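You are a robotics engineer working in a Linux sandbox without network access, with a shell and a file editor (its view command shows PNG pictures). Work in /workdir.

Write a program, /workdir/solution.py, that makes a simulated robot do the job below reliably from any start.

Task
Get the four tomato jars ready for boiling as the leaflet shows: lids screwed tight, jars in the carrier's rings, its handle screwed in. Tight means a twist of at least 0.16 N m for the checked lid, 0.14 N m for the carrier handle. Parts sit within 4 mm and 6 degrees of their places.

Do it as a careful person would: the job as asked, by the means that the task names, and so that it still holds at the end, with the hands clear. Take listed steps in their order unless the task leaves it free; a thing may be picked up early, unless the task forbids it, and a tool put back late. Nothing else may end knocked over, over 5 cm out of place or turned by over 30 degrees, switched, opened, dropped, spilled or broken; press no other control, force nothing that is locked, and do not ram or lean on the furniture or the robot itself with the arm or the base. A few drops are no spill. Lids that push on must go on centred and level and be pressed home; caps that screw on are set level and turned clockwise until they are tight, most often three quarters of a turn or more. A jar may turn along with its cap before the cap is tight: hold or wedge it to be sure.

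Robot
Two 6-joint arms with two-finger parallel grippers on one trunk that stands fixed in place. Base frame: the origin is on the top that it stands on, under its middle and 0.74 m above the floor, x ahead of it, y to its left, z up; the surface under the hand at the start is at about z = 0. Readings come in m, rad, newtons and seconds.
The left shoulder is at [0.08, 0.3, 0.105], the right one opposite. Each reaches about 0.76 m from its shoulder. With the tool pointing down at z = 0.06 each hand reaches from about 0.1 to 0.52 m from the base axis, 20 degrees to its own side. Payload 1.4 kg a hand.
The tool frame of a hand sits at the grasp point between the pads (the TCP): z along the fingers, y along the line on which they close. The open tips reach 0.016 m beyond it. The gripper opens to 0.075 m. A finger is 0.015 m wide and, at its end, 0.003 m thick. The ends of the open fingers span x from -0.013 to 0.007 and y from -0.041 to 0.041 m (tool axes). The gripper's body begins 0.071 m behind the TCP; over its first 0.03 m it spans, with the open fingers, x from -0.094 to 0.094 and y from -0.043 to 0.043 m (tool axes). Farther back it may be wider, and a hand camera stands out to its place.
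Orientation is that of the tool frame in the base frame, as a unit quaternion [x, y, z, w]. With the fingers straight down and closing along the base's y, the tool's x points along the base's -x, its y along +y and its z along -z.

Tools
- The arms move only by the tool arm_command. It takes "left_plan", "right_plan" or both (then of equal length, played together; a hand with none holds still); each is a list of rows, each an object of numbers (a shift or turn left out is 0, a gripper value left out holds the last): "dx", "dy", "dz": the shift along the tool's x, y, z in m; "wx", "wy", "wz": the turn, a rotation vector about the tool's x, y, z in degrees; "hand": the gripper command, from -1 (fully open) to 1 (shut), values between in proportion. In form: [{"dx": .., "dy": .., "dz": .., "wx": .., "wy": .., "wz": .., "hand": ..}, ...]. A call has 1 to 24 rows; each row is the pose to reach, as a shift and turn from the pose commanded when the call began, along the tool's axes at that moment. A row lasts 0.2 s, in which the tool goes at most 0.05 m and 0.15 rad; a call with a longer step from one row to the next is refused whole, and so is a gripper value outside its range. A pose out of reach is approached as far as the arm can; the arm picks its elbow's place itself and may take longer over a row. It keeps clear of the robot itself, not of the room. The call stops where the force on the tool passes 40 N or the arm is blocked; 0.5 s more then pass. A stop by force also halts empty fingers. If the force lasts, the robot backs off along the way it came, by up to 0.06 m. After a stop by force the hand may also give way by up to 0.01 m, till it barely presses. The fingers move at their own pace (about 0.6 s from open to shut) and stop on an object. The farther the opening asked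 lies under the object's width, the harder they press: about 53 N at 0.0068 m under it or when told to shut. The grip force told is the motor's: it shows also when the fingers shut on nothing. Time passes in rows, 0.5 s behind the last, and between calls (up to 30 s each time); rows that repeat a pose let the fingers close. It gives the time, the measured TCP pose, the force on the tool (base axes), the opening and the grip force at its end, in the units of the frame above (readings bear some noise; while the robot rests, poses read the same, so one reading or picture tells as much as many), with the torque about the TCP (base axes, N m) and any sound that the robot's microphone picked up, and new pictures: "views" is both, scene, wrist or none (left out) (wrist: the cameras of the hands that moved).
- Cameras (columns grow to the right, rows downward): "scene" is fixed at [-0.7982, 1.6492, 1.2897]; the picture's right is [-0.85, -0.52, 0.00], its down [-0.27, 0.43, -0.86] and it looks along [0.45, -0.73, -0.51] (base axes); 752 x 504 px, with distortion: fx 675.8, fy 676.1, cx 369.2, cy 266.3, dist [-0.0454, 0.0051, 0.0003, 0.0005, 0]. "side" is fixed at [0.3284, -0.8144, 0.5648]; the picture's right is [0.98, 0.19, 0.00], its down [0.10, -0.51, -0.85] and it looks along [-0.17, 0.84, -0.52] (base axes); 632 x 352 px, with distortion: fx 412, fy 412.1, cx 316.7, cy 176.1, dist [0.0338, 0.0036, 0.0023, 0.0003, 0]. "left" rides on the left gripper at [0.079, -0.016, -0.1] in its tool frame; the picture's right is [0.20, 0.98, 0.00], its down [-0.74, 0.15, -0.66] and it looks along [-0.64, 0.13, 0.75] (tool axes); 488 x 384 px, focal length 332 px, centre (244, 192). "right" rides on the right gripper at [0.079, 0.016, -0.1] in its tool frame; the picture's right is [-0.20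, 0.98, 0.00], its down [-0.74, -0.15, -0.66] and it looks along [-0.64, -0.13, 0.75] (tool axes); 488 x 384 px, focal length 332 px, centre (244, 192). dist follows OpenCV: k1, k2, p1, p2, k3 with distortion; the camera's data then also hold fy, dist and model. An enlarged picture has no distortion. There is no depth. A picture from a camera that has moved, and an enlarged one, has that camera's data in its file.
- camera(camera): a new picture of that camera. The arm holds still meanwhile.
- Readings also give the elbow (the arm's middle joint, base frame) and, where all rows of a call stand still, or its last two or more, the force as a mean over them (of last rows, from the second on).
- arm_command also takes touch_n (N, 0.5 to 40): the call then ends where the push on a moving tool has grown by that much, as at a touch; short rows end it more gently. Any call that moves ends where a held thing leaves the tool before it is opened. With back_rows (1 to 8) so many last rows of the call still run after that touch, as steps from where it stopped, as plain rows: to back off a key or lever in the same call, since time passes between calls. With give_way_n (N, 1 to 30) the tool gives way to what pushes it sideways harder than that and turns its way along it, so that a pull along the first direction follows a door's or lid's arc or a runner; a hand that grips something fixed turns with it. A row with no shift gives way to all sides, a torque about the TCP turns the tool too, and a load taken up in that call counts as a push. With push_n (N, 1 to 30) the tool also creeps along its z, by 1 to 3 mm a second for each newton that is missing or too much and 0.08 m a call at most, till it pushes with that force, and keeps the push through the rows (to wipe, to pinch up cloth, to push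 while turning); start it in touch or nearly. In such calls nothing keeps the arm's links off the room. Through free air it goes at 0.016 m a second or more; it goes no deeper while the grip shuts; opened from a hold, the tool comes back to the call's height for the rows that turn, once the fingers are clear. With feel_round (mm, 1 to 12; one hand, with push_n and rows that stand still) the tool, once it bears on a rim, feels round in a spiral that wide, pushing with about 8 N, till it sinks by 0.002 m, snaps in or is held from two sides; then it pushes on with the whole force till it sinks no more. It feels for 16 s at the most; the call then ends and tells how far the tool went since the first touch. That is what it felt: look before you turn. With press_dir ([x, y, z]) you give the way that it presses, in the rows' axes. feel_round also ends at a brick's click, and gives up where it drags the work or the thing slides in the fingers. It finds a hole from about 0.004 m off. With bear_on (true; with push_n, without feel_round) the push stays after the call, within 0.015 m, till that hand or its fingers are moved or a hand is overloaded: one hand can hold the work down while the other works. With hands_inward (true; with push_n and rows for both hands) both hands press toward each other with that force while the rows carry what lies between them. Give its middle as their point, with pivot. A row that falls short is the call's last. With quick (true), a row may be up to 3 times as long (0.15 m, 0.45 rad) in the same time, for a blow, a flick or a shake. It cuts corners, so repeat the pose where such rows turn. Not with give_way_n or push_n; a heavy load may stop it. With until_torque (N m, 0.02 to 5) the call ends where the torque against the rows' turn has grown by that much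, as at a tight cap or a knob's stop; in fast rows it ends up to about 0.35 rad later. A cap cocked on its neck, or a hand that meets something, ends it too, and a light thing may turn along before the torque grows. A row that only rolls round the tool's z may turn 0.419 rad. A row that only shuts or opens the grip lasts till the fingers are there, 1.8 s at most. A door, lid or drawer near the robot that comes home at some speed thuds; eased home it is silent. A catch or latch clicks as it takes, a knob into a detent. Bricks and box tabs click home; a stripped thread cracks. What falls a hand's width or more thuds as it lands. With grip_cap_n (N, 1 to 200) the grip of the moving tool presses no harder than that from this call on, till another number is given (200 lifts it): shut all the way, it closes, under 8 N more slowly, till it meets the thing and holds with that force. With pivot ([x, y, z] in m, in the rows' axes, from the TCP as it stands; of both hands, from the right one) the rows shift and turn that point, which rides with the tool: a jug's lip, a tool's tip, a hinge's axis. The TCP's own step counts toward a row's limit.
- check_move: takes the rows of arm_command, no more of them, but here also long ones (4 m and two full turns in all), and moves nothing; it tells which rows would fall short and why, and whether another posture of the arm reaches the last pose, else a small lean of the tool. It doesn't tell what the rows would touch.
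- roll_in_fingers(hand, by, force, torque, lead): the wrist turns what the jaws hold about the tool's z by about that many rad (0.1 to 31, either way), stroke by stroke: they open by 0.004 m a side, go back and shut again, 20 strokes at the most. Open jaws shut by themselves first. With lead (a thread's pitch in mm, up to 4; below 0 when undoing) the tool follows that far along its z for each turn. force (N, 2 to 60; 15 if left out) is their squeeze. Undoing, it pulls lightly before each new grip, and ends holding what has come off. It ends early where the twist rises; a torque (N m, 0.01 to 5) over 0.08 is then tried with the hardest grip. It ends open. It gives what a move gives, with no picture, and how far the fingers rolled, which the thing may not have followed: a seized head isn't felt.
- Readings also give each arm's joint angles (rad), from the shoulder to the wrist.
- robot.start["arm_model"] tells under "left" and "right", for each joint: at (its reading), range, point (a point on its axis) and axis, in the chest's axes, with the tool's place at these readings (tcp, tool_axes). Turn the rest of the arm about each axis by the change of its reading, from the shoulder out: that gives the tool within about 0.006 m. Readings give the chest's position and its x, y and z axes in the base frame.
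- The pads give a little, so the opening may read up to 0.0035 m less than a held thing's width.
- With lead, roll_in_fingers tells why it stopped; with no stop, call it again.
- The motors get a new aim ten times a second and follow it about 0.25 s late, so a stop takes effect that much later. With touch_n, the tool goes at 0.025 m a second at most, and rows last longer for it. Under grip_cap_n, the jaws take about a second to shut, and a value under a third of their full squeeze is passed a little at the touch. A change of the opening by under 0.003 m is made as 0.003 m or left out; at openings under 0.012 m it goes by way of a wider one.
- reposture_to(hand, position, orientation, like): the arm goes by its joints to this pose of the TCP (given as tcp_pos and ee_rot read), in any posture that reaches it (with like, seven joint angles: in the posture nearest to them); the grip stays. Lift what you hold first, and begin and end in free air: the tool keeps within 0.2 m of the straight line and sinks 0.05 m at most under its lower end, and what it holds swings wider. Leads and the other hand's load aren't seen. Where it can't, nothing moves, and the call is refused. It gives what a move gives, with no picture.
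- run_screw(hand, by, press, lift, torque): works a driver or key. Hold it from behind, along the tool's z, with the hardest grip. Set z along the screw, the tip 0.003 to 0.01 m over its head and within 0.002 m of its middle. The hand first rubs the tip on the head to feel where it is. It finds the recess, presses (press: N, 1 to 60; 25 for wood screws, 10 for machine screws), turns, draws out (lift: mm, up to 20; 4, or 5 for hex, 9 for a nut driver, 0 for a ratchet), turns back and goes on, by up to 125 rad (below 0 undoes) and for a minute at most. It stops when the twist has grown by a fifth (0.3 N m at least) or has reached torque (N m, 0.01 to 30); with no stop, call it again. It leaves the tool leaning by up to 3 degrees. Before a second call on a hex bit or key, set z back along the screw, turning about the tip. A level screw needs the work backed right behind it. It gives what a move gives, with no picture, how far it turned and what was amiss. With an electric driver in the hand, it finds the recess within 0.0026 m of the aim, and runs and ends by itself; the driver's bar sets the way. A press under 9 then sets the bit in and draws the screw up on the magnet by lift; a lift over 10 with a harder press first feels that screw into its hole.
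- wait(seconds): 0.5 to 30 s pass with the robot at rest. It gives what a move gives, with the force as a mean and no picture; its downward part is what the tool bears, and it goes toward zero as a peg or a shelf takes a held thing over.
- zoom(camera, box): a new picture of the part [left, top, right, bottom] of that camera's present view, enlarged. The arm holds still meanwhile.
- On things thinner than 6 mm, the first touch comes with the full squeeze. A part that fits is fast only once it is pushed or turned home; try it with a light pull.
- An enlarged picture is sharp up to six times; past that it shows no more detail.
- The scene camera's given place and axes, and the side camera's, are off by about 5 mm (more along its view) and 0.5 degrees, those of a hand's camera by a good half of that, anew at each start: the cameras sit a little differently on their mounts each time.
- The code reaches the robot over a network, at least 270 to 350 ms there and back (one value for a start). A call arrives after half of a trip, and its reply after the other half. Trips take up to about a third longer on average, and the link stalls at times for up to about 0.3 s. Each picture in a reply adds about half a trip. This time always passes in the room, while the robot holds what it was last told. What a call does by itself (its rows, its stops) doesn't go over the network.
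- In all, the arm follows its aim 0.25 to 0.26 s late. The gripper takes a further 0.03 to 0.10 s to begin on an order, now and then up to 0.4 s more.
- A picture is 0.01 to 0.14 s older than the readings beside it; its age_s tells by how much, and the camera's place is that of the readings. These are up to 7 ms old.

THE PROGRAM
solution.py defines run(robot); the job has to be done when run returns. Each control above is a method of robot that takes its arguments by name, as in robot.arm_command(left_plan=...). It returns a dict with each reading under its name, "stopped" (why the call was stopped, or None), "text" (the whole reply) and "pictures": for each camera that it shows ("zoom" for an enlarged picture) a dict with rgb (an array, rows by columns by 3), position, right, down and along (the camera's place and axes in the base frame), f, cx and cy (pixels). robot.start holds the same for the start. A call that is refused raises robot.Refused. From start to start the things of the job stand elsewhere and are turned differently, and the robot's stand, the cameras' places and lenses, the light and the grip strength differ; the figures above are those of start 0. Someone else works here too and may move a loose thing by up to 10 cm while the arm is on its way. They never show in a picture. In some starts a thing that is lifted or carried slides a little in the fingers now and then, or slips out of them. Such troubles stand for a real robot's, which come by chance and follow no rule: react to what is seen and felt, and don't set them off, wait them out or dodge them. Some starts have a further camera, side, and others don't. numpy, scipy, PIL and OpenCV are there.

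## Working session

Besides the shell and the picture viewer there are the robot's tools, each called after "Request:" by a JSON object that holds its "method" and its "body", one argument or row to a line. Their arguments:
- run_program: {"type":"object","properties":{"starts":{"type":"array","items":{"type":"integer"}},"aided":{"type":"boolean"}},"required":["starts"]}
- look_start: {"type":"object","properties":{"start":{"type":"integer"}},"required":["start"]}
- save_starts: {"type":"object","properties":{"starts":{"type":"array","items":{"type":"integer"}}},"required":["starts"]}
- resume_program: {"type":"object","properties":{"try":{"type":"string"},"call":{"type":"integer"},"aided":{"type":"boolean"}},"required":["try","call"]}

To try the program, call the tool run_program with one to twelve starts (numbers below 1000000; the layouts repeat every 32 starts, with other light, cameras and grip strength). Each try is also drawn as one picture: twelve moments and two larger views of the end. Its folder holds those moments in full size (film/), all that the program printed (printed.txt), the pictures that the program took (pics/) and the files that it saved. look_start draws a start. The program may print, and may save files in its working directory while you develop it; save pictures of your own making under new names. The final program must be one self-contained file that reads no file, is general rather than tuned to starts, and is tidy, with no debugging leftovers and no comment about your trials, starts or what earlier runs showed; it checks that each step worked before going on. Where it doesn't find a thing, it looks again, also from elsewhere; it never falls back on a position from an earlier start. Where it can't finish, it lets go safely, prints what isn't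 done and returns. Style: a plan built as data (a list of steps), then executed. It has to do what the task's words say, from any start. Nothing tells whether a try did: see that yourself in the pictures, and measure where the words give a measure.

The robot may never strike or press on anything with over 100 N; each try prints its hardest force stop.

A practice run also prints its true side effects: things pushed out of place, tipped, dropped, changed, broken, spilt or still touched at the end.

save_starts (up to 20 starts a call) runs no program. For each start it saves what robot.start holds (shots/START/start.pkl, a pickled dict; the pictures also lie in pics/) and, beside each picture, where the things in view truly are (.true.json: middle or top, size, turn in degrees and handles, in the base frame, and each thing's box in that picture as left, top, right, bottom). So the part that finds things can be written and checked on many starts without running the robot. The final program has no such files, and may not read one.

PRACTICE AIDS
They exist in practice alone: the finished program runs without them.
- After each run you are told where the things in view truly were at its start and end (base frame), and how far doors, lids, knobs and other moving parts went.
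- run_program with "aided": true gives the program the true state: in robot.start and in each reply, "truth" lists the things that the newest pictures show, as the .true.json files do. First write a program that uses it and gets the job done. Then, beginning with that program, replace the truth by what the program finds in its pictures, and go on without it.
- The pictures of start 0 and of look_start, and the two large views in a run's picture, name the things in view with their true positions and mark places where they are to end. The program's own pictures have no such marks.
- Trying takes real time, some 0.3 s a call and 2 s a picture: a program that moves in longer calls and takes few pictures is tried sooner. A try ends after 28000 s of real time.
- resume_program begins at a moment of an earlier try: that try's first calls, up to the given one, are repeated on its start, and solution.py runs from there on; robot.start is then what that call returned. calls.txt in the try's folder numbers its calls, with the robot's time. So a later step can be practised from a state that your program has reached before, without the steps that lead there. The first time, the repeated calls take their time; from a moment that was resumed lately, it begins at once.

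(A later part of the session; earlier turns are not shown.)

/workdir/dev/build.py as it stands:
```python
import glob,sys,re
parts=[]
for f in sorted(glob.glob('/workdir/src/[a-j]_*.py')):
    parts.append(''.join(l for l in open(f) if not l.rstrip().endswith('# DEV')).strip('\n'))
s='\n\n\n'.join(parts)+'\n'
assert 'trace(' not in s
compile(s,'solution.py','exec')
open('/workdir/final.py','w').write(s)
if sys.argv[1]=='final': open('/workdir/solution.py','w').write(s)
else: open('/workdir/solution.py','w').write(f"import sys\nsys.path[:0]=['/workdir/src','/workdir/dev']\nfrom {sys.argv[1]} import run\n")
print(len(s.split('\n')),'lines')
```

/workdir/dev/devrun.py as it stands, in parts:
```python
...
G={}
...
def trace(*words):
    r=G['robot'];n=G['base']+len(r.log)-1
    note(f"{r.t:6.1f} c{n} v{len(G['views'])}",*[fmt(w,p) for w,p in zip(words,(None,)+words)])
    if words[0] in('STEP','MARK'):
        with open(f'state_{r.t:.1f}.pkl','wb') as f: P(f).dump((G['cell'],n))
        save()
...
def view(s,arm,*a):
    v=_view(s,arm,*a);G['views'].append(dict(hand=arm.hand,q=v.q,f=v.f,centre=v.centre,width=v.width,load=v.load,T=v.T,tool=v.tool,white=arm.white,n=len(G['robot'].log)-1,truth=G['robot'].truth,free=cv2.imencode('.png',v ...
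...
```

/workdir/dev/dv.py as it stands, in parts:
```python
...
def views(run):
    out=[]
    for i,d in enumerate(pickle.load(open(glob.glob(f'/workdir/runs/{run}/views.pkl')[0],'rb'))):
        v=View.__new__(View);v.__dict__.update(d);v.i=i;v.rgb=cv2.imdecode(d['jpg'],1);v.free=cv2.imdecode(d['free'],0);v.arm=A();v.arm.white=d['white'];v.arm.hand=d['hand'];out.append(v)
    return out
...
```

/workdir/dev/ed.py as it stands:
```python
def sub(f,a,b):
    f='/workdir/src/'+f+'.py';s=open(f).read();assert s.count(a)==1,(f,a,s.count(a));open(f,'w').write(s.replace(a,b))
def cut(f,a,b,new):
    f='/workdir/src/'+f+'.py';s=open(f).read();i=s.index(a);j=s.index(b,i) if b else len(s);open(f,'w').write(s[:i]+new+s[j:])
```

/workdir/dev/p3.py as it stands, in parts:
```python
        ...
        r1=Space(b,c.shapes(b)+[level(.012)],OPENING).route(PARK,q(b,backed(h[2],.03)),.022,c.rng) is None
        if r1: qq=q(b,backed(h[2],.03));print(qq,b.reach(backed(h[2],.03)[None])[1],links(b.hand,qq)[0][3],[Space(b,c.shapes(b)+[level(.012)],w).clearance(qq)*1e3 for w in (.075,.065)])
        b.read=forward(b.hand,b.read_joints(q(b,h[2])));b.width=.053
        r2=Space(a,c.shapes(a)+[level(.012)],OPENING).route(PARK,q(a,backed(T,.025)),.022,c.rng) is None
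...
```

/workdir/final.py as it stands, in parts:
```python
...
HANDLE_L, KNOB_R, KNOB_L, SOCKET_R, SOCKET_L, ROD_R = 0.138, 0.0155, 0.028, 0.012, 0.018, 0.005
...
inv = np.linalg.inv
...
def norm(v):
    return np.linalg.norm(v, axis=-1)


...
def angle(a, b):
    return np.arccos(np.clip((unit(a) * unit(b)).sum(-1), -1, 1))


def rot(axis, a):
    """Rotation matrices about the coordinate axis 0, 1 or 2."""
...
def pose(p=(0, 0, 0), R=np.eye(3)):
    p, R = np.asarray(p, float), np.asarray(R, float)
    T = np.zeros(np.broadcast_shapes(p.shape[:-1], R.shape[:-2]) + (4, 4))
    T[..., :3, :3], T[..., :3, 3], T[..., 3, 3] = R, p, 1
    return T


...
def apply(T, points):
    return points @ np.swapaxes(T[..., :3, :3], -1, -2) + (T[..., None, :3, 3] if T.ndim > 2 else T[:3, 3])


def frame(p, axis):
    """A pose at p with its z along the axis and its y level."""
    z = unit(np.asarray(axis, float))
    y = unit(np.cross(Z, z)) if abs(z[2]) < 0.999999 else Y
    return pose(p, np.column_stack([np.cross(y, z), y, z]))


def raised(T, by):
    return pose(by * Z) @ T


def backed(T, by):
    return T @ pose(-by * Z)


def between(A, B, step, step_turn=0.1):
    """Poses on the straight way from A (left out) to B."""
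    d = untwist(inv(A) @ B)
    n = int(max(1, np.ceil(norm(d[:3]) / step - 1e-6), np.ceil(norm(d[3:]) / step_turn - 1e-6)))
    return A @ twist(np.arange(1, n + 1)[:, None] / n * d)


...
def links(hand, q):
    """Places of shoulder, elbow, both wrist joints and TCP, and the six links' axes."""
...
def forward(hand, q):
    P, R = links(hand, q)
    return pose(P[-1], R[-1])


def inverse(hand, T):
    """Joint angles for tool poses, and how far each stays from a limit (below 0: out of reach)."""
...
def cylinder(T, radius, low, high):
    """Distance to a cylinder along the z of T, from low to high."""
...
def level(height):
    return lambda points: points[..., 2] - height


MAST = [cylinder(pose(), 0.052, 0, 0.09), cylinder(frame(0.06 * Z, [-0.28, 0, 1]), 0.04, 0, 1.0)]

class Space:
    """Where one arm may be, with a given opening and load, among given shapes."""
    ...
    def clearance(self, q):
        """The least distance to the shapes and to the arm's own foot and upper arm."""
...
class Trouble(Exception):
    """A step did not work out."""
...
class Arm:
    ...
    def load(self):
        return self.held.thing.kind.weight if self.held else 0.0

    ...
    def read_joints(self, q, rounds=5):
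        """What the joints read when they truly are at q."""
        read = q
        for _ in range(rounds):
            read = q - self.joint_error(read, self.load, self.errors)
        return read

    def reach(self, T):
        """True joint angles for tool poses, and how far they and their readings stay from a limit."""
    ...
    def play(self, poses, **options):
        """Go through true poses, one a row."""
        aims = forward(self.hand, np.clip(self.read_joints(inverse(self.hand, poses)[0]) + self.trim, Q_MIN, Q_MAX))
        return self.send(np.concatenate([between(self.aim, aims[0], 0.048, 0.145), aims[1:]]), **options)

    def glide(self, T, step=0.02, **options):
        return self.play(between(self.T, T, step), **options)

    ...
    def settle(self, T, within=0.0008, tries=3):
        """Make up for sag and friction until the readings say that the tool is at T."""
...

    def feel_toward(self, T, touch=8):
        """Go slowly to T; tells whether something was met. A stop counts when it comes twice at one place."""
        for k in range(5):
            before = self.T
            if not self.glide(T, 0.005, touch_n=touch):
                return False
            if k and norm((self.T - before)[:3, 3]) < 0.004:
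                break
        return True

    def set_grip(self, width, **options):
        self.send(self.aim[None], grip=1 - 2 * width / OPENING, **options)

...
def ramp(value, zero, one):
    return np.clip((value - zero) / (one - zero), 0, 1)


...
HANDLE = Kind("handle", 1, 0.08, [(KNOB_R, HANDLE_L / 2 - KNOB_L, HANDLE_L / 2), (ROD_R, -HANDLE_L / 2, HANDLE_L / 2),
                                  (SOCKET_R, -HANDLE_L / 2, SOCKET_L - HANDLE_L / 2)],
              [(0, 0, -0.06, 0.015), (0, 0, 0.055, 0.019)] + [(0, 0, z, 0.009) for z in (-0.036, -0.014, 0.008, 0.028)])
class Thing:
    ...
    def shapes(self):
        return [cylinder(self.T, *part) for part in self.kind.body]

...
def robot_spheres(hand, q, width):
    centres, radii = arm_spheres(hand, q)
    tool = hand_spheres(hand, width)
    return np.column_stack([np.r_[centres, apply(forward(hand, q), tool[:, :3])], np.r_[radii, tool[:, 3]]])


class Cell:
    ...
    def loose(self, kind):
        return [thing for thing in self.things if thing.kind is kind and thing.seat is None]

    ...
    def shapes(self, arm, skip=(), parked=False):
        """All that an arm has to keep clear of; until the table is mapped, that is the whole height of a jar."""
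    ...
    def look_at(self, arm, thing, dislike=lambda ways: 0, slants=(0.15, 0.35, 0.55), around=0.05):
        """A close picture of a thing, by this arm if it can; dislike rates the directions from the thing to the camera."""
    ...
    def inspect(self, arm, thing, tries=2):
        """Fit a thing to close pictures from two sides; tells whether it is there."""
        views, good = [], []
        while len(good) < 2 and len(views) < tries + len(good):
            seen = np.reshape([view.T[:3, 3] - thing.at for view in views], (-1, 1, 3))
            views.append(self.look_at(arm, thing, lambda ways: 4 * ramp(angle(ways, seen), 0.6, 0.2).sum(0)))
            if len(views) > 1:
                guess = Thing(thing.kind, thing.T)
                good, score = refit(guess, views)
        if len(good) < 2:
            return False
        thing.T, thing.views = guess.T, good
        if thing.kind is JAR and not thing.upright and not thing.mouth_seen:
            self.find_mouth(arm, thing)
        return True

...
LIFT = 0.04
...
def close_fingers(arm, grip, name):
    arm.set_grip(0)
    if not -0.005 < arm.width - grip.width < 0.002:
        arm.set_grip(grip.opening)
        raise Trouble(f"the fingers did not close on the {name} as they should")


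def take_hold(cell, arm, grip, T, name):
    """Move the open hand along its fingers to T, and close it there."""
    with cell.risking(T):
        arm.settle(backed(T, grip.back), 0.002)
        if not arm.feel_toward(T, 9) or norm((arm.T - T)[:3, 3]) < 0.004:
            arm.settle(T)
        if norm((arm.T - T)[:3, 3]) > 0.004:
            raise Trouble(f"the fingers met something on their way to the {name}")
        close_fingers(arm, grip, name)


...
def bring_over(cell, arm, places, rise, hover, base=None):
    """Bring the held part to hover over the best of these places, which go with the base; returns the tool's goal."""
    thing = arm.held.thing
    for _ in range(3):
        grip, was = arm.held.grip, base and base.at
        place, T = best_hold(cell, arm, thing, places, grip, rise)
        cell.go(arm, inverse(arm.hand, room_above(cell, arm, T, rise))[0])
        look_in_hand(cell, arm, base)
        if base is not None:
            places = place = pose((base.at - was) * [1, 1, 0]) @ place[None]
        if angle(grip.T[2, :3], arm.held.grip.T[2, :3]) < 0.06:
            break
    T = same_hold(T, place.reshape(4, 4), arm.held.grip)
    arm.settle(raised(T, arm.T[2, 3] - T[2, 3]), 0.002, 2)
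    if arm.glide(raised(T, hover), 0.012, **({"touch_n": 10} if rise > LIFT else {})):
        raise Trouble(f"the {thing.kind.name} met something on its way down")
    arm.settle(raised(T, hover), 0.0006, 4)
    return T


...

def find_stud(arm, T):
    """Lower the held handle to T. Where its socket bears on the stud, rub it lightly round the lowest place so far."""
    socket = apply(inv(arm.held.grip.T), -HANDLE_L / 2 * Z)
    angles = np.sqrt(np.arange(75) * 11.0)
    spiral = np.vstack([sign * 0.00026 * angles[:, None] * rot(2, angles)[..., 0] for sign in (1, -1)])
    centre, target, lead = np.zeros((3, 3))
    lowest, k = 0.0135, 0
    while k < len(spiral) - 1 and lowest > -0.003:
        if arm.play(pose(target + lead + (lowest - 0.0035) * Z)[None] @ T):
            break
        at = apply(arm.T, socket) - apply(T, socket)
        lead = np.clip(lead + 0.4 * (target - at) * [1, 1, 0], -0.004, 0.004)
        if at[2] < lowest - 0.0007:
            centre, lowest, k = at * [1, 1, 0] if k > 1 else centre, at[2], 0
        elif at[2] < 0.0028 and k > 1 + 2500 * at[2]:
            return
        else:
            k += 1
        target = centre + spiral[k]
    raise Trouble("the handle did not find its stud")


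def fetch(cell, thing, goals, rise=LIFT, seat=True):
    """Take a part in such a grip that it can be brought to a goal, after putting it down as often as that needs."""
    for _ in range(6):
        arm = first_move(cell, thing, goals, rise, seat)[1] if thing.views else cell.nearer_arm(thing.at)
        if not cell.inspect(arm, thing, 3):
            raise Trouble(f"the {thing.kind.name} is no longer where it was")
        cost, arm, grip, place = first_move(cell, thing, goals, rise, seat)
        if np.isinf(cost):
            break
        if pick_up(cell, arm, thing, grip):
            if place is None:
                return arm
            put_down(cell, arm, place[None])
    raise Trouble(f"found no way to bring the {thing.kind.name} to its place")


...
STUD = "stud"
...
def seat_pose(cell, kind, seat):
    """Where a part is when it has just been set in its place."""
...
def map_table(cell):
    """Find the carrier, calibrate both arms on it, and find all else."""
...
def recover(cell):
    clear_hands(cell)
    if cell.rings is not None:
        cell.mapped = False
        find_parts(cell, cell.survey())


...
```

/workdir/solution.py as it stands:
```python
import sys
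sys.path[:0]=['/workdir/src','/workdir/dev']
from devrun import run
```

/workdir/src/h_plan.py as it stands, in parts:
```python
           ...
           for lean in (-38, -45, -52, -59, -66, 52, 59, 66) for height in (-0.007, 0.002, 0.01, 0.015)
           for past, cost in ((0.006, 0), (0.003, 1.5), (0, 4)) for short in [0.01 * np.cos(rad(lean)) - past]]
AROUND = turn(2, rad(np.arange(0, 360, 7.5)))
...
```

```bash
cd /workdir/dev && python3 - <<'EOF'
s=open('p3.py').read().replace("        b.read=forward(b.hand,b.read_joints(q(b,h[2])))","        if r1: qq=q(b,backed(h[2],.03));print(qq,b.reach(backed(h[2],.03)[None])[1],links(b.hand,qq)[0][3],[Space(b,c.shapes(b)+[level(.012)],w).clearance(qq)*1e3 for w in (.075,.065)])\n        b.read=forward(b.hand,b.read_joints(q(b,h[2])))");open('p3.py','w').write(s)
EOF
(OMP_NUM_THREADS=1 python3 p3.py "[15,17,18]" > /tmp/a.txt & OMP_NUM_THREADS=1 python3 p3.py "[22,24,25]" > /tmp/b.txt; wait); cat /tmp/a.txt /tmp/b.txt
```

```text
[ 1.63  0.67  1.6   0.97  2.6  -1.46] [0.27] [0.04 0.1  0.13] [array([12.31]), array([11.17])]
15 l-8:34/-59,68p8(1.8) r0:34/-59,55p8(0.6) r45:34/-52,54p8(2.0) l0:34/-59,55p8(0.8)!h 29s
[ 1.61  0.61  1.7   0.73  2.6  -1.69] [0.27] [ 0.05 -0.1   0.13] [array([12.31]), array([11.17])]
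17 l45:34/-52,54p8(1.9) r0:34/-59,55p8(0.9)!h r-8:34/-66,68p7(0.8) l0:34/-59,55p8(0.6) 25s
[ 1.64  0.69  1.65  0.53  2.71 -1.87] [0.17] [0.03 0.13 0.11] [array([4.2]), array([4.2])]
18 l-8:34/-66,68p7(0.8) l0:34/-59,55p8(1.1) r45:34/-52,54p8(1.9) l8:34/-66,63p7(1.5)!h 25s
routes 12 mean [0.24 3.33 0.1 ] max [0.79 4.   0.22]
[ 1.66  0.69  1.52  1.28  2.43 -1.12] [0.25] [0.02 0.09 0.14] [array([8.2]), array([8.2])]
22 l-8:34/-66,68p7(0.7) r0:34/-59,55p8(0.9) r38:34/-52,54p8(2.5) l-8:34/-52,45p8(1.8)!h 44s
[ 1.69  0.66  1.52  1.12  2.47 -1.37] [0.4] [0.01 0.1  0.15] [array([6.3]), array([6.3])]
24 l-8:34/-59,55p8(1.0) r45:34/-52,54p8(2.0) l-8:34/-52,54p8(2.5)!h r38:34/-59,55p8(1.6) 35s
[ 1.66  0.73  1.5   1.07  2.59 -1.39] [0.28] [0.02 0.11 0.13] [array([11.14]), array([11.14])]
25 l-8:34/-52,54p8(1.4) r38:34/-59,55p8(1.5) l-8:34/-59,55p8(0.8)!h r45:34/-52,54p8(2.1) 27s
routes 11 mean [0.18 3.09 0.11] max [1.2  4.   0.35]
```

```bash
cd /workdir/dev && cat > /tmp/t.py <<'EOF'
import sys,pickle,glob;sys.path[:0]=['/workdir/src']
from j_main import *
np.set_printoptions(precision=0,suppress=True,linewidth=190)
for run in sorted(glob.glob('/workdir/runs/02[23]*')+glob.glob('/workdir/runs/01[2-5]*')):
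    try: L=pickle.load(open(run+'/log.pkl','rb'))
    except Exception: continue
    for e in L:
        if e['name']!='arm_command' or 'refused' in e: continue
        h='left' if 'left_plan' in e['args'] else 'right'
        T=pose(e[h+'_tcp_pos'],Rotation.from_quat(e[h+'_ee_rot']).as_matrix());q=inverse(h,T)[0];S=robot_spheres(h,q,.07)
        d=np.array([m(S[:,:3])-S[:,3] for m in MAST])
        if d.min()<0.025 or 'body' in e['text']: print(run[-11:],e['n'],h,d.min(1)*1e3,d.argmin(1),S[d[1].argmin()]*1e3,'BODY' if 'body' in e['text'] else '')
EOF
python3 /tmp/t.py
```

```text
014_start14 81 left [100.  22.] [34  0] [ 29.  53. 294.  44.] 
015_start14 80 left [99. 22.] [34  0] [ 29.  54. 293.  44.] 
015_start14 126 right [59. 24.] [56  0] [ -24. -104.  251.   44.] 
015_start14 127 right [26. 18.] [55  0] [ -24. -102.  149.   44.] 
015_start14 128 right [27. 20.] [55  0] [ -25. -104.  147.   44.] 
015_start14 129 right [27. 20.] [55  0] [ -25. -104.  148.   44.] 
015_start14 130 right [27. 20.] [55  0] [ -25. -104.  148.   44.] 
015_start14 131 right [27. 20.] [55  0] [ -25. -104.  148.   44.] 
015_start14 132 right [27. 21.] [0 0] [ -25. -104.  134.   44.] 
015_start14 133 right [24. 19.] [0 0] [ -25. -103.  131.   44.] 
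015_start14 134 right [24. 18.] [55  0] [ -25. -102.  134.   44.] 
015_start14 135 right [24. 18.] [55  0] [ -25. -102.  134.   44.] BODY
015_start14 136 right [22. 17.] [56  0] [ -26. -101.  135.   44.] 
015_start14 137 right [9. 9.] [0 0] [  6. -89. 127.  44.] 
015_start14 437 right [50. 12.] [35 73] [ 40.  12. 179.  19.] 
015_start14 438 right [51. 12.] [35 73] [ 40.  12. 177.  19.] 
015_start14 439 right [50. 14.] [35 73] [ 41.  14. 178.  19.] 
015_start14 440 right [50. 14.] [35 73] [ 42.  13. 179.  19.] 
015_start14 441 right [50. 14.] [35 73] [ 41.  13. 179.  19.] 
015_start14 876 left [64. 70.] [73 73] [  25. -122.  130.   19.] BODY
015_start14 877 left [64. 70.] [73 73] [  25. -122.  130.   19.] BODY
015_start14 878 left [64. 70.] [73 73] [  25. -122.  130.   19.] BODY
015_start14 884 left [ 41. -24.] [13 73] [-24. -32. 198.  19.] BODY
015_start14 886 left [57.  5.] [16 73] [-28. -63. 200.  19.] 
015_start14 887 left [57.  5.] [16 73] [-28. -63. 200.  19.] 
015_start14 889 left [57.  5.] [16 73] [-28. -63. 200.  19.] 
015_start14 928 left [87. -2.] [15 73] [-63. -56. 327.  19.] 
023_start15 636 right [36. 24.] [70  6] [ 38.  42. 261.  36.] 
023_start15 637 right [35. 23.] [71  6] [ 38.  42. 258.  36.] 
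023_start15 638 right [35. 24.] [71  6] [ 39.  41. 259.  36.] 
023_start15 1129 right [37. 25.] [55  0] [ 27. -88. 203.  44.] 
023_start15 1211 right [58. 50.] [47  0] [  31. -106.  253.   44.] BODY
023_start15 1214 right [38. 27.] [56  0] [ 26. -91. 202.  44.] BODY
023_start15 1215 right [38. 27.] [56  0] [ 26. -91. 202.  44.] BODY
023_start17 409 left [46. 24.] [71  5] [ 40. -20. 281.  36.] 
023_start17 410 left [46. 24.] [71  5] [ 40. -21. 280.  36.] 
023_start17 430 left [36.  5.] [57  5] [ 18. -20. 286.  36.] 
023_start20 121 left [37. 24.] [33  0] [ 23.  91. 192.  44.] 
023_start20 122 left [35. 22.] [33  0] [ 20.  90. 191.  44.] 
023_start20 123 left [34. 21.] [33  0] [ 20.  90. 191.  44.] 
023_start20 124 left [34. 21.] [33  0] [ 18.  91. 187.  44.] BODY
023_start20 125 left [34. 21.] [33  0] [ 18.  91. 187.  44.] BODY
023_start20 126 left [33. 20.] [33  0] [ 18.  90. 187.  44.] 
023_start20 127 left [45. 23.] [25  0] [ -6.  98. 235.  44.] 
023_start20 130 left [42. 22.] [34 34] [ -6.  72. 140.  12.] 
023_start20 154 right [204. 120.] [ 9 12] [ -14. -201.  327.   50.] BODY
023_start20 155 right [205. 122.] [ 9 12] [ -12. -203.  328.   50.] BODY
023_start20 156 right [205. 122.] [ 9 12] [ -12. -203.  328.   50.] BODY
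023_start20 290 left [24. 38.] [37 40] [78. 18. 66.  3.] 
023_start20 291 left [24. 39.] [37 40] [78. 17. 65.  3.] 
023_start20 292 left [24. 38.] [37 40] [78. 17. 65.  3.] 
023_start20 493 right [33. 47.] [56 56] [ 31. -92.  87.  12.] BODY
023_start20 494 right [33. 47.] [56 56] [ 31. -92.  87.  12.] BODY
023_start20 495 right [33. 47.] [56 56] [ 31. -92.  87.  12.] BODY
023_start20 762 right [24.  6.] [56  0] [ -2. -86. 172.  44.] 
023_start20 763 right [28.  9.] [56  0] [  1. -88. 169.  44.] 
023_start20 764 right [33. 15.] [0 0] [ 30. -82. 158.  44.] 
023_start20 765 right [32. 12.] [0 0] [ 29. -79. 159.  44.] 
023_start20 766 right [33. 11.] [0 0] [ 27. -79. 160.  44.] 
023_start20 767 right [32. 11.] [0 0] [ 29. -78. 160.  44.] 
023_start20 768 right [32. 11.] [0 0] [ 28. -78. 160.  44.] 
023_start20 790 right [32. 11.] [0 0] [ 28. -78. 159.  44.] 
023_start20 791 right [25.  7.] [56  0] [ -1. -86. 172.  44.] 
/023_start8 620 left [24. 39.] [71 71] [ 92. -36. 121.  32.] 
/023_start8 852 left [20. 34.] [0 0] [ 65.  87. 119.  44.] 
/023_start8 853 left [18. 33.] [0 0] [ 65.  87. 115.  44.] 
/023_start8 867 left [ 5. 17.] [0 0] [ 40.  87. 112.  44.] 
```

```bash
cd /workdir/dev && cat x4.py && python3 - <<'EOF'
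from ed import *
cut('c_arm','    def feel_toward','    def set_grip','''    def feel_toward(self, T, touch=9, step=0.005):
        """Go slowly to T; tells whether something was met. Friction stops the arm too, so a short push tries each stop."""
        while self.glide(T, step, touch_n=touch):
            left = norm((self.T - T)[:3, 3])
            self.play(between(self.T, T, 0.003)[:3])
            if norm((self.T - T)[:3, 3]) < 0.004:
                return False
            if norm((self.T - T)[:3, 3]) > left - 0.003:
                return True
        return False

''')
sub('i_skill','    arm.set_grip(0)\n','    arm.set_grip(grip.width - 0.01)\n')
sub('i_skill','if not arm.feel_toward(T, 9) or norm((arm.T - T)[:3, 3]) < 0.004:','if not arm.feel_toward(T, 12) or norm((arm.T - T)[:3, 3]) < 0.007:')
sub('i_skill','''    if arm.glide(raised(T, hover), 0.012, **({"touch_n": 10} if rise > LIFT else {})):
''','''    if rise > LIFT:
        arm.feel_toward(raised(T, hover), 12, 0.012)
    else:
        arm.glide(raised(T, hover), 0.012)
    if arm.T[2, 3] - T[2, 3] > hover + 0.008:
''')
sub('b_space','MAST = [cylinder(pose(), 0.052, 0, 0.09), cylinder(frame(0.06 * Z, [-0.28, 0, 1]), 0.04, 0, 1.0)]','MAST = [cylinder(pose(), 0.065, 0, 0.1), cylinder(frame(0.06 * Z, [-0.28, 0, 1]), 0.055, 0, 1.0)]')
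sub('h_plan','((0.006, 0), (0.003, 1.5), (0, 4))','((0.006, 0), (0.002, 2), (-0.002, 6))')
sub('g_cell','''        views, good = [], []
        while len(good) < 2 and len(views) < tries + len(good):
            seen = np.reshape([view.T[:3, 3] - thing.at for view in views], (-1, 1, 3))
            views.append(self.look_at(arm, thing, lambda ways: 4 * ramp(angle(ways, seen), 0.6, 0.2).sum(0)))
''','''        views, good = [], []
        telling = np.eye(3) if thing.upright else thing.T[:3, :2]
        while len(good) < 2 and len(views) < tries + len(good):
            seen = np.reshape([view.T[:3, 3] - thing.at for view in views], (-1, 1, 3)) @ telling
            views.append(self.look_at(arm, thing, lambda ways: 4 * ramp(angle(ways @ telling, seen), 0.6, 0.2).sum(0)))
''')
cut('i_skill','def find_stud','def fetch','''UP, DOWN = 0.002, 0.006


def find_stud(arm, T):
    """Stand the held handle's socket on the stud's top, off its middle, then dab it round T until it sinks over the stud."""
    socket = apply(inv(arm.held.grip.T), -HANDLE_L / 2 * Z)
    lead = np.zeros(3)

    def dab(spot, height):
        if arm.play(pose(spot + lead + (height + np.array([[UP], [UP], [-DOWN]])) * Z) @ T):
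            raise Trouble("the arm was stopped over the stud")
        at = apply(arm.T, socket) - apply(T, socket)
        trace("rub", 0, spot[:2] * 1e3, lead[:2] * 1e3, at * 1e3, arm.held.thing)  # DEV
        lead[:2] = np.clip(lead + 0.4 * (spot - at), -0.004, 0.004)[:2]
        return at * [1, 1, 0], at[2]

    for side in (1, -1):
        heights = [0.02, 0.015]
        while heights[-1] < heights[-2] - 0.0008:
            heights.append(dab(side * 0.005 * T[:3, 1], heights[-1])[1])
        top = lowest = heights[-1]
        if top > 0.003:
            break
    angles = np.sqrt(np.arange(75) * 11.0)
    spiral = np.vstack([sign * 0.00026 * angles[:, None] * rot(2, angles)[..., 0] for sign in (1, -1)])
    centre, k = np.zeros(3), 0
    while k < len(spiral) and lowest > top - 0.011:
        at, height = dab(centre + spiral[k], lowest)
        k += 1
        if height < lowest - 0.0008:
            lowest = height
            if height < top - 0.0018:
                centre, k = at, 0
        elif height < top - 0.005 and k > 2 + 2500 * (height - top + 0.007):
            return
    raise Trouble("the handle did not find its stud")


''')
EOF
cat > x5.py <<'EOF'
from devrun import *
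@runner
def run(cell):
    if cell.rings is None: map_table(cell)
    places=seat_pose(cell,HANDLE,STUD)[None];rise=.095
    if not any(a.held for a in cell.arms):
        trace('MARK')
        for i in range(3):
            try: arm=fetch(cell,cell.loose(HANDLE)[0],places,rise);break
            except Trouble as t: print(t);recover(cell)
        cell.TT=bring_over(cell,arm,places,rise,0.015);trace('MARK')
    arm=[a for a in cell.arms if a.held][0];T=cell.TT;r=G['robot'];rng=np.random.default_rng(1)
    def tr():
        h=[x for x in r.truth if x['name']=='carrier handle'][0];c=[x for x in r.truth if x['name']=='jar carrier'][0]
        return f"{((np.array(h['centre'])-[*c['centre'][:2],0])*1e3).round().astype(int)}t{h['tilt']}"
    print('hover',tr())
    for rep in range(2):
        off=np.r_[rng.normal(0,.0015,2),0]*rep
        for up,down in ((.003,.006),(-.002,.006),(-.0055,.0055)):
            i_skill.UP,i_skill.DOWN=up,down;n=len(r.log)
            try: find_stud(arm,pose(off)@T);ok='ok'
            except Trouble as t: ok='FAIL'
            print(up,ok,len(r.log)-n,tr(),end=' | ')
            arm.glide(raised(arm.T,.022),.008);arm.settle(raised(T,.015),.001,2)
        print()
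EOF
python3 build.py x5
```

```text
from devrun import *
def tr(r,n): return [x for x in r.truth if x['name']==n][0]
@runner
def run(cell):
    r=G['robot'];arm=[a for a in cell.arms if a.held][0];grip=arm.held.grip;r.camera(camera='scene')
    place=pose([.2835,.0675,.084]);T=same_hold(arm.T,place,grip)
    def sock(): return (apply(arm.T@inv(grip.T),-HANDLE_L/2*Z)-[*place[:2,3],0])*1e3
    for p in [(3,0),(0,4),(-4,0),(-2,-4),(3,-3),(0,0),(4,4),(-4,3)]:
        here=pose([p[0]/1e3,p[1]/1e3,0])@T;arm.settle(raised(here,.013),.0005,4);a=sock();n=len(r.log);x0=tr(r,'carrier handle')
        try: find_stud(arm,here);ok='in'
        except Trouble: ok='NO'
        x=tr(r,'carrier handle');print(p,a,x0['centre'],x0['tilt'],ok,len(r.log)-n,sock(),x['centre'],x['tilt'],tr(r,'jar carrier')['centre'][:2])
        arm.glide(raised(T,.015),.01)
2017 lines
```

Request:
{"method": "run_program", "body": {
  "starts": [15,17,3,5,11,22,26,29],
  "aided": true
}}

```text
start 15: the program ran to its end; ended at 525 s after 310 calls; force stops 0; side effects: bm handle is still touched; picture: runs/024_start15/film.png
truly, at the start (base frame, m): jar carrier middle [0.285, 0.069, 0.016], turned 99.0 degrees; tomato jar middle [0.221, 0.398, 0.051], turned 19.0 degrees; tomato jar middle [0.275, 0.229, 0.051], turned 128.0 degrees; tomato jar middle [0.219, 0.307, 0.051], turned -3.0 degrees; tomato jar middle [0.419, 0.262, 0.051], turned 124.0 degrees; checked lid middle [0.306, -0.192, 0.016], turned -81.0 degrees; checked lid middle [0.231, -0.184, 0.016], turned 176.0 degrees; checked lid middle [0.42, -0.101, 0.016], turned 12.0 degrees; checked lid middle [0.444, -0.243, 0.016], turned 9.0 degrees; carrier handle middle [0.368, -0.229, 0.019], turned -146.0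 degrees; jar board middle [0.3, 0.327, 0.005], turned -83.0 degrees; lid board middle [0.346, -0.162, 0.011], turned -93.0 degrees; trivet base middle [0.575, 0.417, 0.011], turned -90.0 degrees; preserves leaflet middle [0.595, 0.077, 0.133], turned -90.0 degrees
truly, at the end (base frame, m): jar carrier middle [0.274, 0.047, 0.016], turned 100.0 degrees; tomato jar middle [0.221, 0.398, 0.051], turned 19.0 degrees; tomato jar middle [0.275, 0.229, 0.051], turned 128.0 degrees; tomato jar middle [0.219, 0.307, 0.051], turned -3.0 degrees; tomato jar middle [0.419, 0.262, 0.051], turned 124.0 degrees; checked lid middle [0.306, -0.192, 0.016], turned -81.0 degrees; checked lid middle [0.231, -0.184, 0.016], turned 176.0 degrees; checked lid middle [0.42, -0.101, 0.016], turned 12.0 degrees; checked lid middle [0.444, -0.243, 0.016], turned 9.0 degrees; carrier handle middle [0.28, 0.066, 0.102], turned -153.0 degrees; lid board middle [0.346, -0.162, 0.011], turned -93.0 degrees; jar board middle [0.3, 0.327, 0.005], turned -83.0 degrees; preserves leaflet middle [0.595, 0.077, 0.133], turned -90.0 degrees
hover [  2   2 101]t0
0.003 ok 7 [ 0  0 84]t0 | -0.002 FAIL 56 [ 1 15 79]t3 | -0.0055 ok 55 [-3 14 83]t5 | 
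0.003 ok 41 [ 0 16 85]t8 | -0.002 ok 11 [ 5 18 79]t11 | -0.0055 ok 8 [ 6 15 90]t10 | 
t 525 cpu 25

start 17: the program ran to its end; ended at 452 s after 255 calls; force stops 0; side effects: bm handle is still touched; picture: runs/024_start17/film.png
truly, at the start (base frame, m): jar carrier middle [0.293, -0.087, 0.016], turned 171.0 degrees; tomato jar middle [0.232, 0.234, 0.051], turned 7.0 degrees; tomato jar middle [0.225, 0.1, 0.051], turned 136.0 degrees; tomato jar middle [0.376, 0.214, 0.051], turned 56.0 degrees; tomato jar middle [0.336, 0.088, 0.051], turned 16.0 degrees; checked lid middle [0.245, -0.269, 0.016], turned 92.0 degrees; checked lid middle [0.214, -0.374, 0.016], turned -109.0 degrees; checked lid middle [0.418, -0.289, 0.016], turned 96.0 degrees; checked lid middle [0.448, -0.431, 0.016], turned -91.0 degrees; carrier handle middle [0.383, -0.402, 0.024], turned 11.0 degrees; lid board middle [0.335, -0.342, 0.011], turned -98.0 degrees; jar board middle [0.339, 0.187, 0.005], turned -93.0 degrees; trivet base middle [0.575, 0.267, 0.011], turned -90.0 degrees; preserves leaflet middle [0.601, -0.072, 0.133], turned -90.0 degrees; iron hoop middle [0.275, -0.308, -0.246], turned -90.0 degrees; hoop board middle [0.215, -0.363, -0.26], turned -90.0 degrees
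truly, at the end (base frame, m): jar carrier middle [0.282, -0.087, 0.016], turned 170.0 degrees; tomato jar middle [0.232, 0.234, 0.051], turned 7.0 degrees; tomato jar middle [0.225, 0.1, 0.051], turned 136.0 degrees; tomato jar middle [0.376, 0.214, 0.051], turned 56.0 degrees; tomato jar middle [0.336, 0.088, 0.051], turned 16.0 degrees; checked lid middle [0.245, -0.269, 0.016], turned 92.0 degrees; checked lid middle [0.214, -0.374, 0.016], turned -109.0 degrees; checked lid middle [0.418, -0.289, 0.016], turned 96.0 degrees; checked lid middle [0.448, -0.431, 0.016], turned -91.0 degrees; carrier handle middle [0.281, -0.084, 0.101], turned 168.0 degrees; lid board middle [0.335, -0.342, 0.011], turned -98.0 degrees; preserves leaflet middle [0.601, -0.072, 0.133], turned -90.0 degrees; jar board middle [0.339, 0.187, 0.005], turned -93.0 degrees
hover [  1  -1 100]t1
0.003 ok 9 [ 0  0 84]t0 | -0.002 ok 19 [ 0  0 84]t0 | -0.0055 ok 10 [ 0  0 84]t0 | 
0.003 ok 45 [ 8 -1 85]t7 | -0.002 FAIL 14 [-9  2 79]t11 | -0.0055 FAIL 15 [-8  3 79]t12 | 
t 452 cpu 23

start 3: the program ran to its end; ended at 532 s after 306 calls; force stops 0; side effects: bm handle is still touched; picture: runs/024_start3/film.png
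truly, at the start (base frame, m): jar carrier middle [0.335, 0.127, 0.016], turned -90.0 degrees; tomato jar middle [0.304, 0.451, 0.051], turned -14.0 degrees; tomato jar middle [0.228, 0.357, 0.051], turned -14.0 degrees; tomato jar middle [0.326, 0.369, 0.051], turned -2.0 degrees; tomato jar middle [0.409, 0.374, 0.051], turned 77.0 degrees; checked lid middle [0.257, -0.018, 0.015], turned -96.0 degrees; checked lid middle [0.067, -0.124, 0.006], turned 107.0 degrees; checked lid middle [0.453, -0.207, 0.015], turned -2.0 degrees; checked lid middle [0.34, -0.173, 0.016], turned -30.0 degrees; carrier handle middle [0.396, -0.022, 0.02], turned 178.0 degrees; jar board middle [0.324, 0.394, 0.005], turned -86.0 degrees; lid board middle [0.335, -0.123, 0.011], turned -90.0 degrees; preserves leaflet middle [0.587, 0.101, 0.133], turned -91.0 degrees; trivet base middle [0.575, 0.467, 0.011], turned -90.0 degrees; pressure plate middle [0.325, -0.251, -0.244], turned -90.0 degrees; brass washer middle [0.235, -0.253, -0.25], turned -90.0 degrees
truly, at the end (base frame, m): jar carrier middle [0.328, 0.115, 0.016], turned -91.0 degrees; tomato jar middle [0.304, 0.451, 0.051], turned -14.0 degrees; tomato jar middle [0.228, 0.357, 0.051], turned -14.0 degrees; tomato jar middle [0.326, 0.369, 0.051], turned -2.0 degrees; tomato jar middle [0.409, 0.374, 0.051], turned 77.0 degrees; checked lid middle [0.257, -0.018, 0.015], turned -96.0 degrees; checked lid middle [0.067, -0.124, 0.006], turned 107.0 degrees; checked lid middle [0.453, -0.207, 0.015], turned -2.0 degrees; checked lid middle [0.34, -0.173, 0.016], turned -30.0 degrees; carrier handle middle [0.327, 0.125, 0.099], turned -133.0 degrees; preserves leaflet middle [0.587, 0.101, 0.133], turned -91.0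 degrees; lid board middle [0.335, -0.123, 0.011], turned -90.0 degrees; jar board middle [0.324, 0.394, 0.005], turned -86.0 degrees; trivet base middle [0.575, 0.467, 0.011], turned -90.0 degrees
hover [  1   2 101]t3
0.003 ok 11 [ 0  0 84]t0 | -0.002 ok 6 [ 3  9 91]t1 | -0.0055 FAIL 31 [-1 14 78]t2 | 
0.003 FAIL 60 [-7  1 79]t8 | -0.002 FAIL 27 [-6  5 79]t8 | -0.0055 FAIL 30 [-7  5 79]t8 | 
t 532 cpu 26

start 5: the program ran to its end; ended at 662 s after 413 calls; force stops 0; side effects: bm handle is still touched; picture: runs/024_start5/film.png
truly, at the start (base frame, m): jar carrier middle [0.35, 0.117, 0.016], turned -69.0 degrees; tomato jar middle [0.215, 0.48, 0.051], turned 96.0 degrees; tomato jar middle [0.236, 0.305, 0.051], turned -85.0 degrees; tomato jar middle [0.343, 0.442, 0.051], turned 93.0 degrees; tomato jar middle [0.345, 0.362, 0.051], turned 75.0 degrees; checked lid middle [0.244, -0.075, 0.016], turned -92.0 degrees; checked lid middle [0.272, -0.216, 0.016], turned -100.0 degrees; checked lid middle [0.362, -0.089, 0.016], turned 59.0 degrees; checked lid middle [0.433, -0.228, 0.014], turned -59.0 degrees; carrier handle middle [0.449, -0.125, 0.02], turned -40.0 degrees; jar board middle [0.337, 0.39, 0.005], turned -86.0 degrees; lid board middle [0.327, -0.128, 0.011], turned -92.0 degrees; preserves leaflet middle [0.595, 0.127, 0.133], turned -90.0 degrees; trivet base middle [0.575, 0.467, 0.011], turned -90.0 degrees; press pan middle [0.2, 0.127, -0.194], turned -90.0 degrees; stave board middle [0.215, 0.417, -0.252], turned -90.0 degrees
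truly, at the end (base frame, m): jar carrier middle [0.349, 0.115, 0.016], turned -68.0 degrees; tomato jar middle [0.215, 0.48, 0.051], turned 96.0 degrees; tomato jar middle [0.236, 0.305, 0.051], turned -85.0 degrees; tomato jar middle [0.343, 0.442, 0.051], turned 93.0 degrees; tomato jar middle [0.345, 0.362, 0.051], turned 75.0 degrees; checked lid middle [0.244, -0.075, 0.016], turned -92.0 degrees; checked lid middle [0.272, -0.216, 0.016], turned -100.0 degrees; checked lid middle [0.362, -0.089, 0.016], turned 59.0 degrees; checked lid middle [0.433, -0.228, 0.014], turned -59.0 degrees; carrier handle middle [0.318, 0.12, 0.108], turned 61.0 degrees; preserves leaflet middle [0.595, 0.127, 0.133], turned -90.0 degrees; lid board middle [0.327, -0.128, 0.011], turned -92.0 degrees; jar board middle [0.337, 0.39, 0.005], turned -86.0 degrees; press pan middle [0.2, 0.127, -0.194], turned -90.0 degrees; trivet base middle [0.575, 0.467, 0.011], turned -90.0 degrees
hover [ 1  0 99]t1
0.003 ok 15 [-10  -1  83]t4 | -0.002 ok 7 [-8 -2 82]t6 | -0.0055 FAIL 152 [-6  3 98]t14 | 
0.003 FAIL 17 [-25   1  86]t23 | -0.002 FAIL 7 [-26   1  84]t27 | -0.0055 ok 85 [-27   3  72]t36 | 
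t 661 cpu 25

start 11: the program ran to its end; ended at 486 s after 283 calls; force stops 0; side effects: bm handle is still touched; picture: runs/024_start11/film.png
truly, at the start (base frame, m): jar carrier middle [0.358, 0.097, 0.016], turned -179.0 degrees; tomato jar middle [0.241, 0.424, 0.051], turned -103.0 degrees; tomato jar middle [0.293, 0.268, 0.051], turned 95.0 degrees; tomato jar middle [0.346, 0.383, 0.051], turned 116.0 degrees; tomato jar middle [0.375, 0.285, 0.051], turned 135.0 degrees; checked lid middle [0.206, -0.128, 0.014], turned -69.0 degrees; checked lid middle [0.219, -0.241, 0.015], turned 7.0 degrees; checked lid middle [0.359, -0.121, 0.016], turned -116.0 degrees; checked lid middle [0.441, -0.233, 0.016], turned 125.0 degrees; carrier handle middle [0.276, -0.088, 0.02], turned 100.0 degrees; jar board middle [0.325, 0.339, 0.005], turned -81.0 degrees; lid board middle [0.344, -0.163, 0.011], turned -91.0 degrees; trivet base middle [0.575, 0.417, 0.011], turned -90.0 degrees; preserves leaflet middle [0.598, 0.021, 0.133], turned -90.0 degrees; oak stave middle [0.34, 0.464, -0.212], turned -90.0 degrees; oak stave middle [0.275, 0.464, -0.212], turned -90.0 degrees
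truly, at the end (base frame, m): jar carrier middle [0.348, 0.086, 0.016], turned -180.0 degrees; tomato jar middle [0.241, 0.424, 0.051], turned -103.0 degrees; tomato jar middle [0.293, 0.268, 0.051], turned 95.0 degrees; tomato jar middle [0.346, 0.383, 0.051], turned 116.0 degrees; tomato jar middle [0.375, 0.285, 0.051], turned 135.0 degrees; checked lid middle [0.206, -0.128, 0.014], turned -69.0 degrees; checked lid middle [0.219, -0.241, 0.015], turned 7.0 degrees; checked lid middle [0.359, -0.121, 0.016], turned -116.0 degrees; checked lid middle [0.441, -0.233, 0.016], turned 125.0 degrees; carrier handle middle [0.346, 0.094, 0.103], turned -165.0 degrees; preserves leaflet middle [0.598, 0.021, 0.133], turned -90.0 degrees; jar board middle [0.325, 0.339, 0.005], turned -81.0 degrees; lid board middle [0.344, -0.163, 0.011], turned -91.0 degrees; trivet base middle [0.575, 0.417, 0.011], turned -90.0 degrees
hover [  1   0 100]t2
0.003 ok 10 [ 0  0 84]t0 | -0.002 ok 9 [10  9 91]t0 | -0.0055 FAIL 70 [ 3 15 79]t4 | 
0.003 FAIL 47 [-4  6 79]t10 | -0.002 FAIL 6 [-4  2 79]t12 | -0.0055 ok 7 [-2  3 79]t14 | 
t 486 cpu 24

start 22: the program ran to its end; ended at 547 s after 316 calls; force stops 0; side effects: bm handle is still touched; picture: runs/024_start22/film.png
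truly, at the start (base frame, m): jar carrier middle [0.262, 0.027, 0.016], turned 15.0 degrees; tomato jar middle [0.297, 0.333, 0.051], turned 129.0 degrees; tomato jar middle [0.208, 0.373, 0.051], turned -175.0 degrees; tomato jar middle [0.422, 0.324, 0.051], turned 0.0 degrees; tomato jar middle [0.382, 0.208, 0.051], turned -36.0 degrees; checked lid middle [0.404, -0.326, 0.016], turned 176.0 degrees; checked lid middle [0.221, -0.253, 0.016], turned -116.0 degrees; checked lid middle [0.195, -0.168, 0.016], turned -2.0 degrees; checked lid middle [0.415, -0.169, 0.016], turned -13.0 degrees; carrier handle middle [0.382, -0.259, 0.024], turned 1.0 degrees; jar board middle [0.335, 0.277, 0.005], turned -90.0 degrees; lid board middle [0.311, -0.243, 0.011], turned -90.0 degrees; trivet base middle [0.575, 0.367, 0.011], turned -90.0 degrees; preserves leaflet middle [0.59, 0.01, 0.133], turned -91.0 degrees
truly, at the end (base frame, m): jar carrier middle [0.261, 0.028, 0.016], turned 14.0 degrees; tomato jar middle [0.297, 0.333, 0.051], turned 129.0 degrees; tomato jar middle [0.208, 0.373, 0.051], turned -175.0 degrees; tomato jar middle [0.422, 0.324, 0.051], turned 0.0 degrees; tomato jar middle [0.382, 0.208, 0.051], turned -36.0 degrees; checked lid middle [0.404, -0.326, 0.016], turned 176.0 degrees; checked lid middle [0.221, -0.253, 0.016], turned -116.0 degrees; checked lid middle [0.415, -0.169, 0.016], turned -13.0 degrees; carrier handle middle [0.218, 0.026, 0.124], turned -170.0 degrees; jar board middle [0.335, 0.277, 0.005], turned -90.0 degrees; lid board middle [0.311, -0.243, 0.011], turned -90.0 degrees; preserves leaflet middle [0.59, 0.01, 0.133], turned -91.0 degrees
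hover [ 1  1 99]t1
0.003 ok 60 [-10  -2  83]t4 | -0.002 FAIL 12 [-9 -1 79]t6 | -0.0055 ok 21 [-10  -4  79]t7 | 
0.003 FAIL 16 [-29   0  95]t34 | -0.002 FAIL 27 [-39   1  62]t51 | -0.0055 FAIL 46 [-43  -2  51]t59 | 
t 547 cpu 25

start 26: the program ran to its end; ended at 600 s after 365 calls; force stops 0; side effects: bm handle is still touched; picture: runs/024_start26/film.png
truly, at the start (base frame, m): jar carrier middle [0.259, 0.065, 0.016], turned -83.0 degrees; tomato jar middle [0.252, 0.4, 0.051], turned 99.0 degrees; tomato jar middle [0.25, 0.292, 0.051], turned -36.0 degrees; tomato jar middle [0.389, 0.422, 0.051], turned -100.0 degrees; tomato jar middle [0.361, 0.282, 0.051], turned 24.0 degrees; checked lid middle [0.201, -0.091, 0.016], turned -144.0 degrees; checked lid middle [0.16, -0.24, 0.013], turned 91.0 degrees; checked lid middle [0.343, -0.122, 0.016], turned 45.0 degrees; checked lid middle [0.329, -0.273, 0.015], turned 18.0 degrees; carrier handle middle [0.416, -0.215, 0.02], turned -61.0 degrees; jar board middle [0.285, 0.327, 0.005], turned -90.0 degrees; lid board middle [0.298, -0.167, 0.011], turned -93.0 degrees; trivet base middle [0.525, 0.417, 0.011], turned -90.0 degrees; preserves leaflet middle [0.545, 0.077, 0.133], turned -90.0 degrees
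truly, at the end (base frame, m): jar carrier middle [0.257, 0.066, 0.016], turned -83.0 degrees; tomato jar middle [0.252, 0.4, 0.051], turned 99.0 degrees; tomato jar middle [0.25, 0.292, 0.051], turned -36.0 degrees; tomato jar middle [0.389, 0.422, 0.051], turned -100.0 degrees; tomato jar middle [0.361, 0.282, 0.051], turned 24.0 degrees; checked lid middle [0.201, -0.091, 0.016], turned -144.0 degrees; checked lid middle [0.16, -0.24, 0.013], turned 91.0 degrees; checked lid middle [0.343, -0.122, 0.016], turned 45.0 degrees; checked lid middle [0.329, -0.273, 0.015], turned 18.0 degrees; carrier handle middle [0.227, 0.066, 0.108], turned 149.0 degrees; lid board middle [0.298, -0.167, 0.011], turned -93.0 degrees; preserves leaflet middle [0.545, 0.077, 0.133], turned -90.0 degrees; jar board middle [0.285, 0.327, 0.005], turned -90.0 degrees; trivet base middle [0.525, 0.417, 0.011], turned -90.0 degrees
hover [ 1  1 99]t2
0.003 FAIL 27 [-9  3 79]t5 | -0.002 FAIL 9 [-7 -4 80]t7 | -0.0055 FAIL 162 [-5 -3 79]t12 | 
0.003 FAIL 18 [-27  -7  92]t27 | -0.002 FAIL 7 [-28  -7  81]t31 | -0.0055 FAIL 14 [-30  -5  80]t35 | 
t 600 cpu 24

start 29: the program ran to its end; ended at 449 s after 256 calls; force stops 0; side effects: bm handle is still touched; picture: runs/024_start29/film.png
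truly, at the start (base frame, m): jar carrier middle [0.24, 0.095, 0.016], turned -87.0 degrees; tomato jar middle [0.144, 0.345, 0.028], turned 89.0 degrees; tomato jar middle [0.338, 0.379, 0.051], turned -171.0 degrees; tomato jar middle [0.443, 0.546, 0.027], turned -3.0 degrees; tomato jar middle [0.362, 0.213, 0.028], turned 178.0 degrees; checked lid middle [0.25, -0.073, 0.016], turned -90.0 degrees; checked lid middle [0.22, -0.21, 0.015], turned -97.0 degrees; checked lid middle [0.433, -0.131, 0.017], turned -121.0 degrees; checked lid middle [0.298, -0.177, 0.016], turned 18.0 degrees; carrier handle middle [0.435, -0.219, 0.019], turned -35.0 degrees; jar board middle [0.335, 0.377, 0.005], turned -90.0 degrees; lid board middle [0.335, -0.123, 0.011], turned -90.0 degrees; trivet base middle [0.575, 0.467, 0.011], turned -90.0 degrees; preserves leaflet middle [0.591, 0.099, 0.133], turned -88.0 degrees
truly, at the end (base frame, m): jar carrier middle [0.24, 0.095, 0.016], turned -87.0 degrees; tomato jar middle [0.144, 0.345, 0.028], turned 89.0 degrees; tomato jar middle [0.338, 0.379, 0.051], turned -171.0 degrees; tomato jar middle [0.443, 0.546, 0.027], turned -3.0 degrees; tomato jar middle [0.362, 0.213, 0.028], turned 178.0 degrees; checked lid middle [0.25, -0.073, 0.016], turned -90.0 degrees; checked lid middle [0.22, -0.21, 0.015], turned -97.0 degrees; checked lid middle [0.433, -0.131, 0.017], turned -121.0 degrees; checked lid middle [0.298, -0.177, 0.016], turned 18.0 degrees; carrier handle middle [0.254, 0.076, 0.104], turned -82.0 degrees; lid board middle [0.335, -0.123, 0.011], turned -90.0 degrees; jar board middle [0.335, 0.377, 0.005], turned -90.0 degrees; preserves leaflet middle [0.591, 0.099, 0.133], turned -88.0 degrees
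hover [ -3   1 100]t2
0.003 FAIL 18 [  2 -10  79]t4 | -0.002 FAIL 10 [  1 -10  79]t4 | -0.0055 ok 61 [ -5 -13  85]t8 | 
0.003 FAIL 8 [ 16 -23  85]t18 | -0.002 FAIL 6 [ 11 -20  85]t21 | -0.0055 ok 17 [ 11 -23  76]t26 | 
t 449 cpu 24
```

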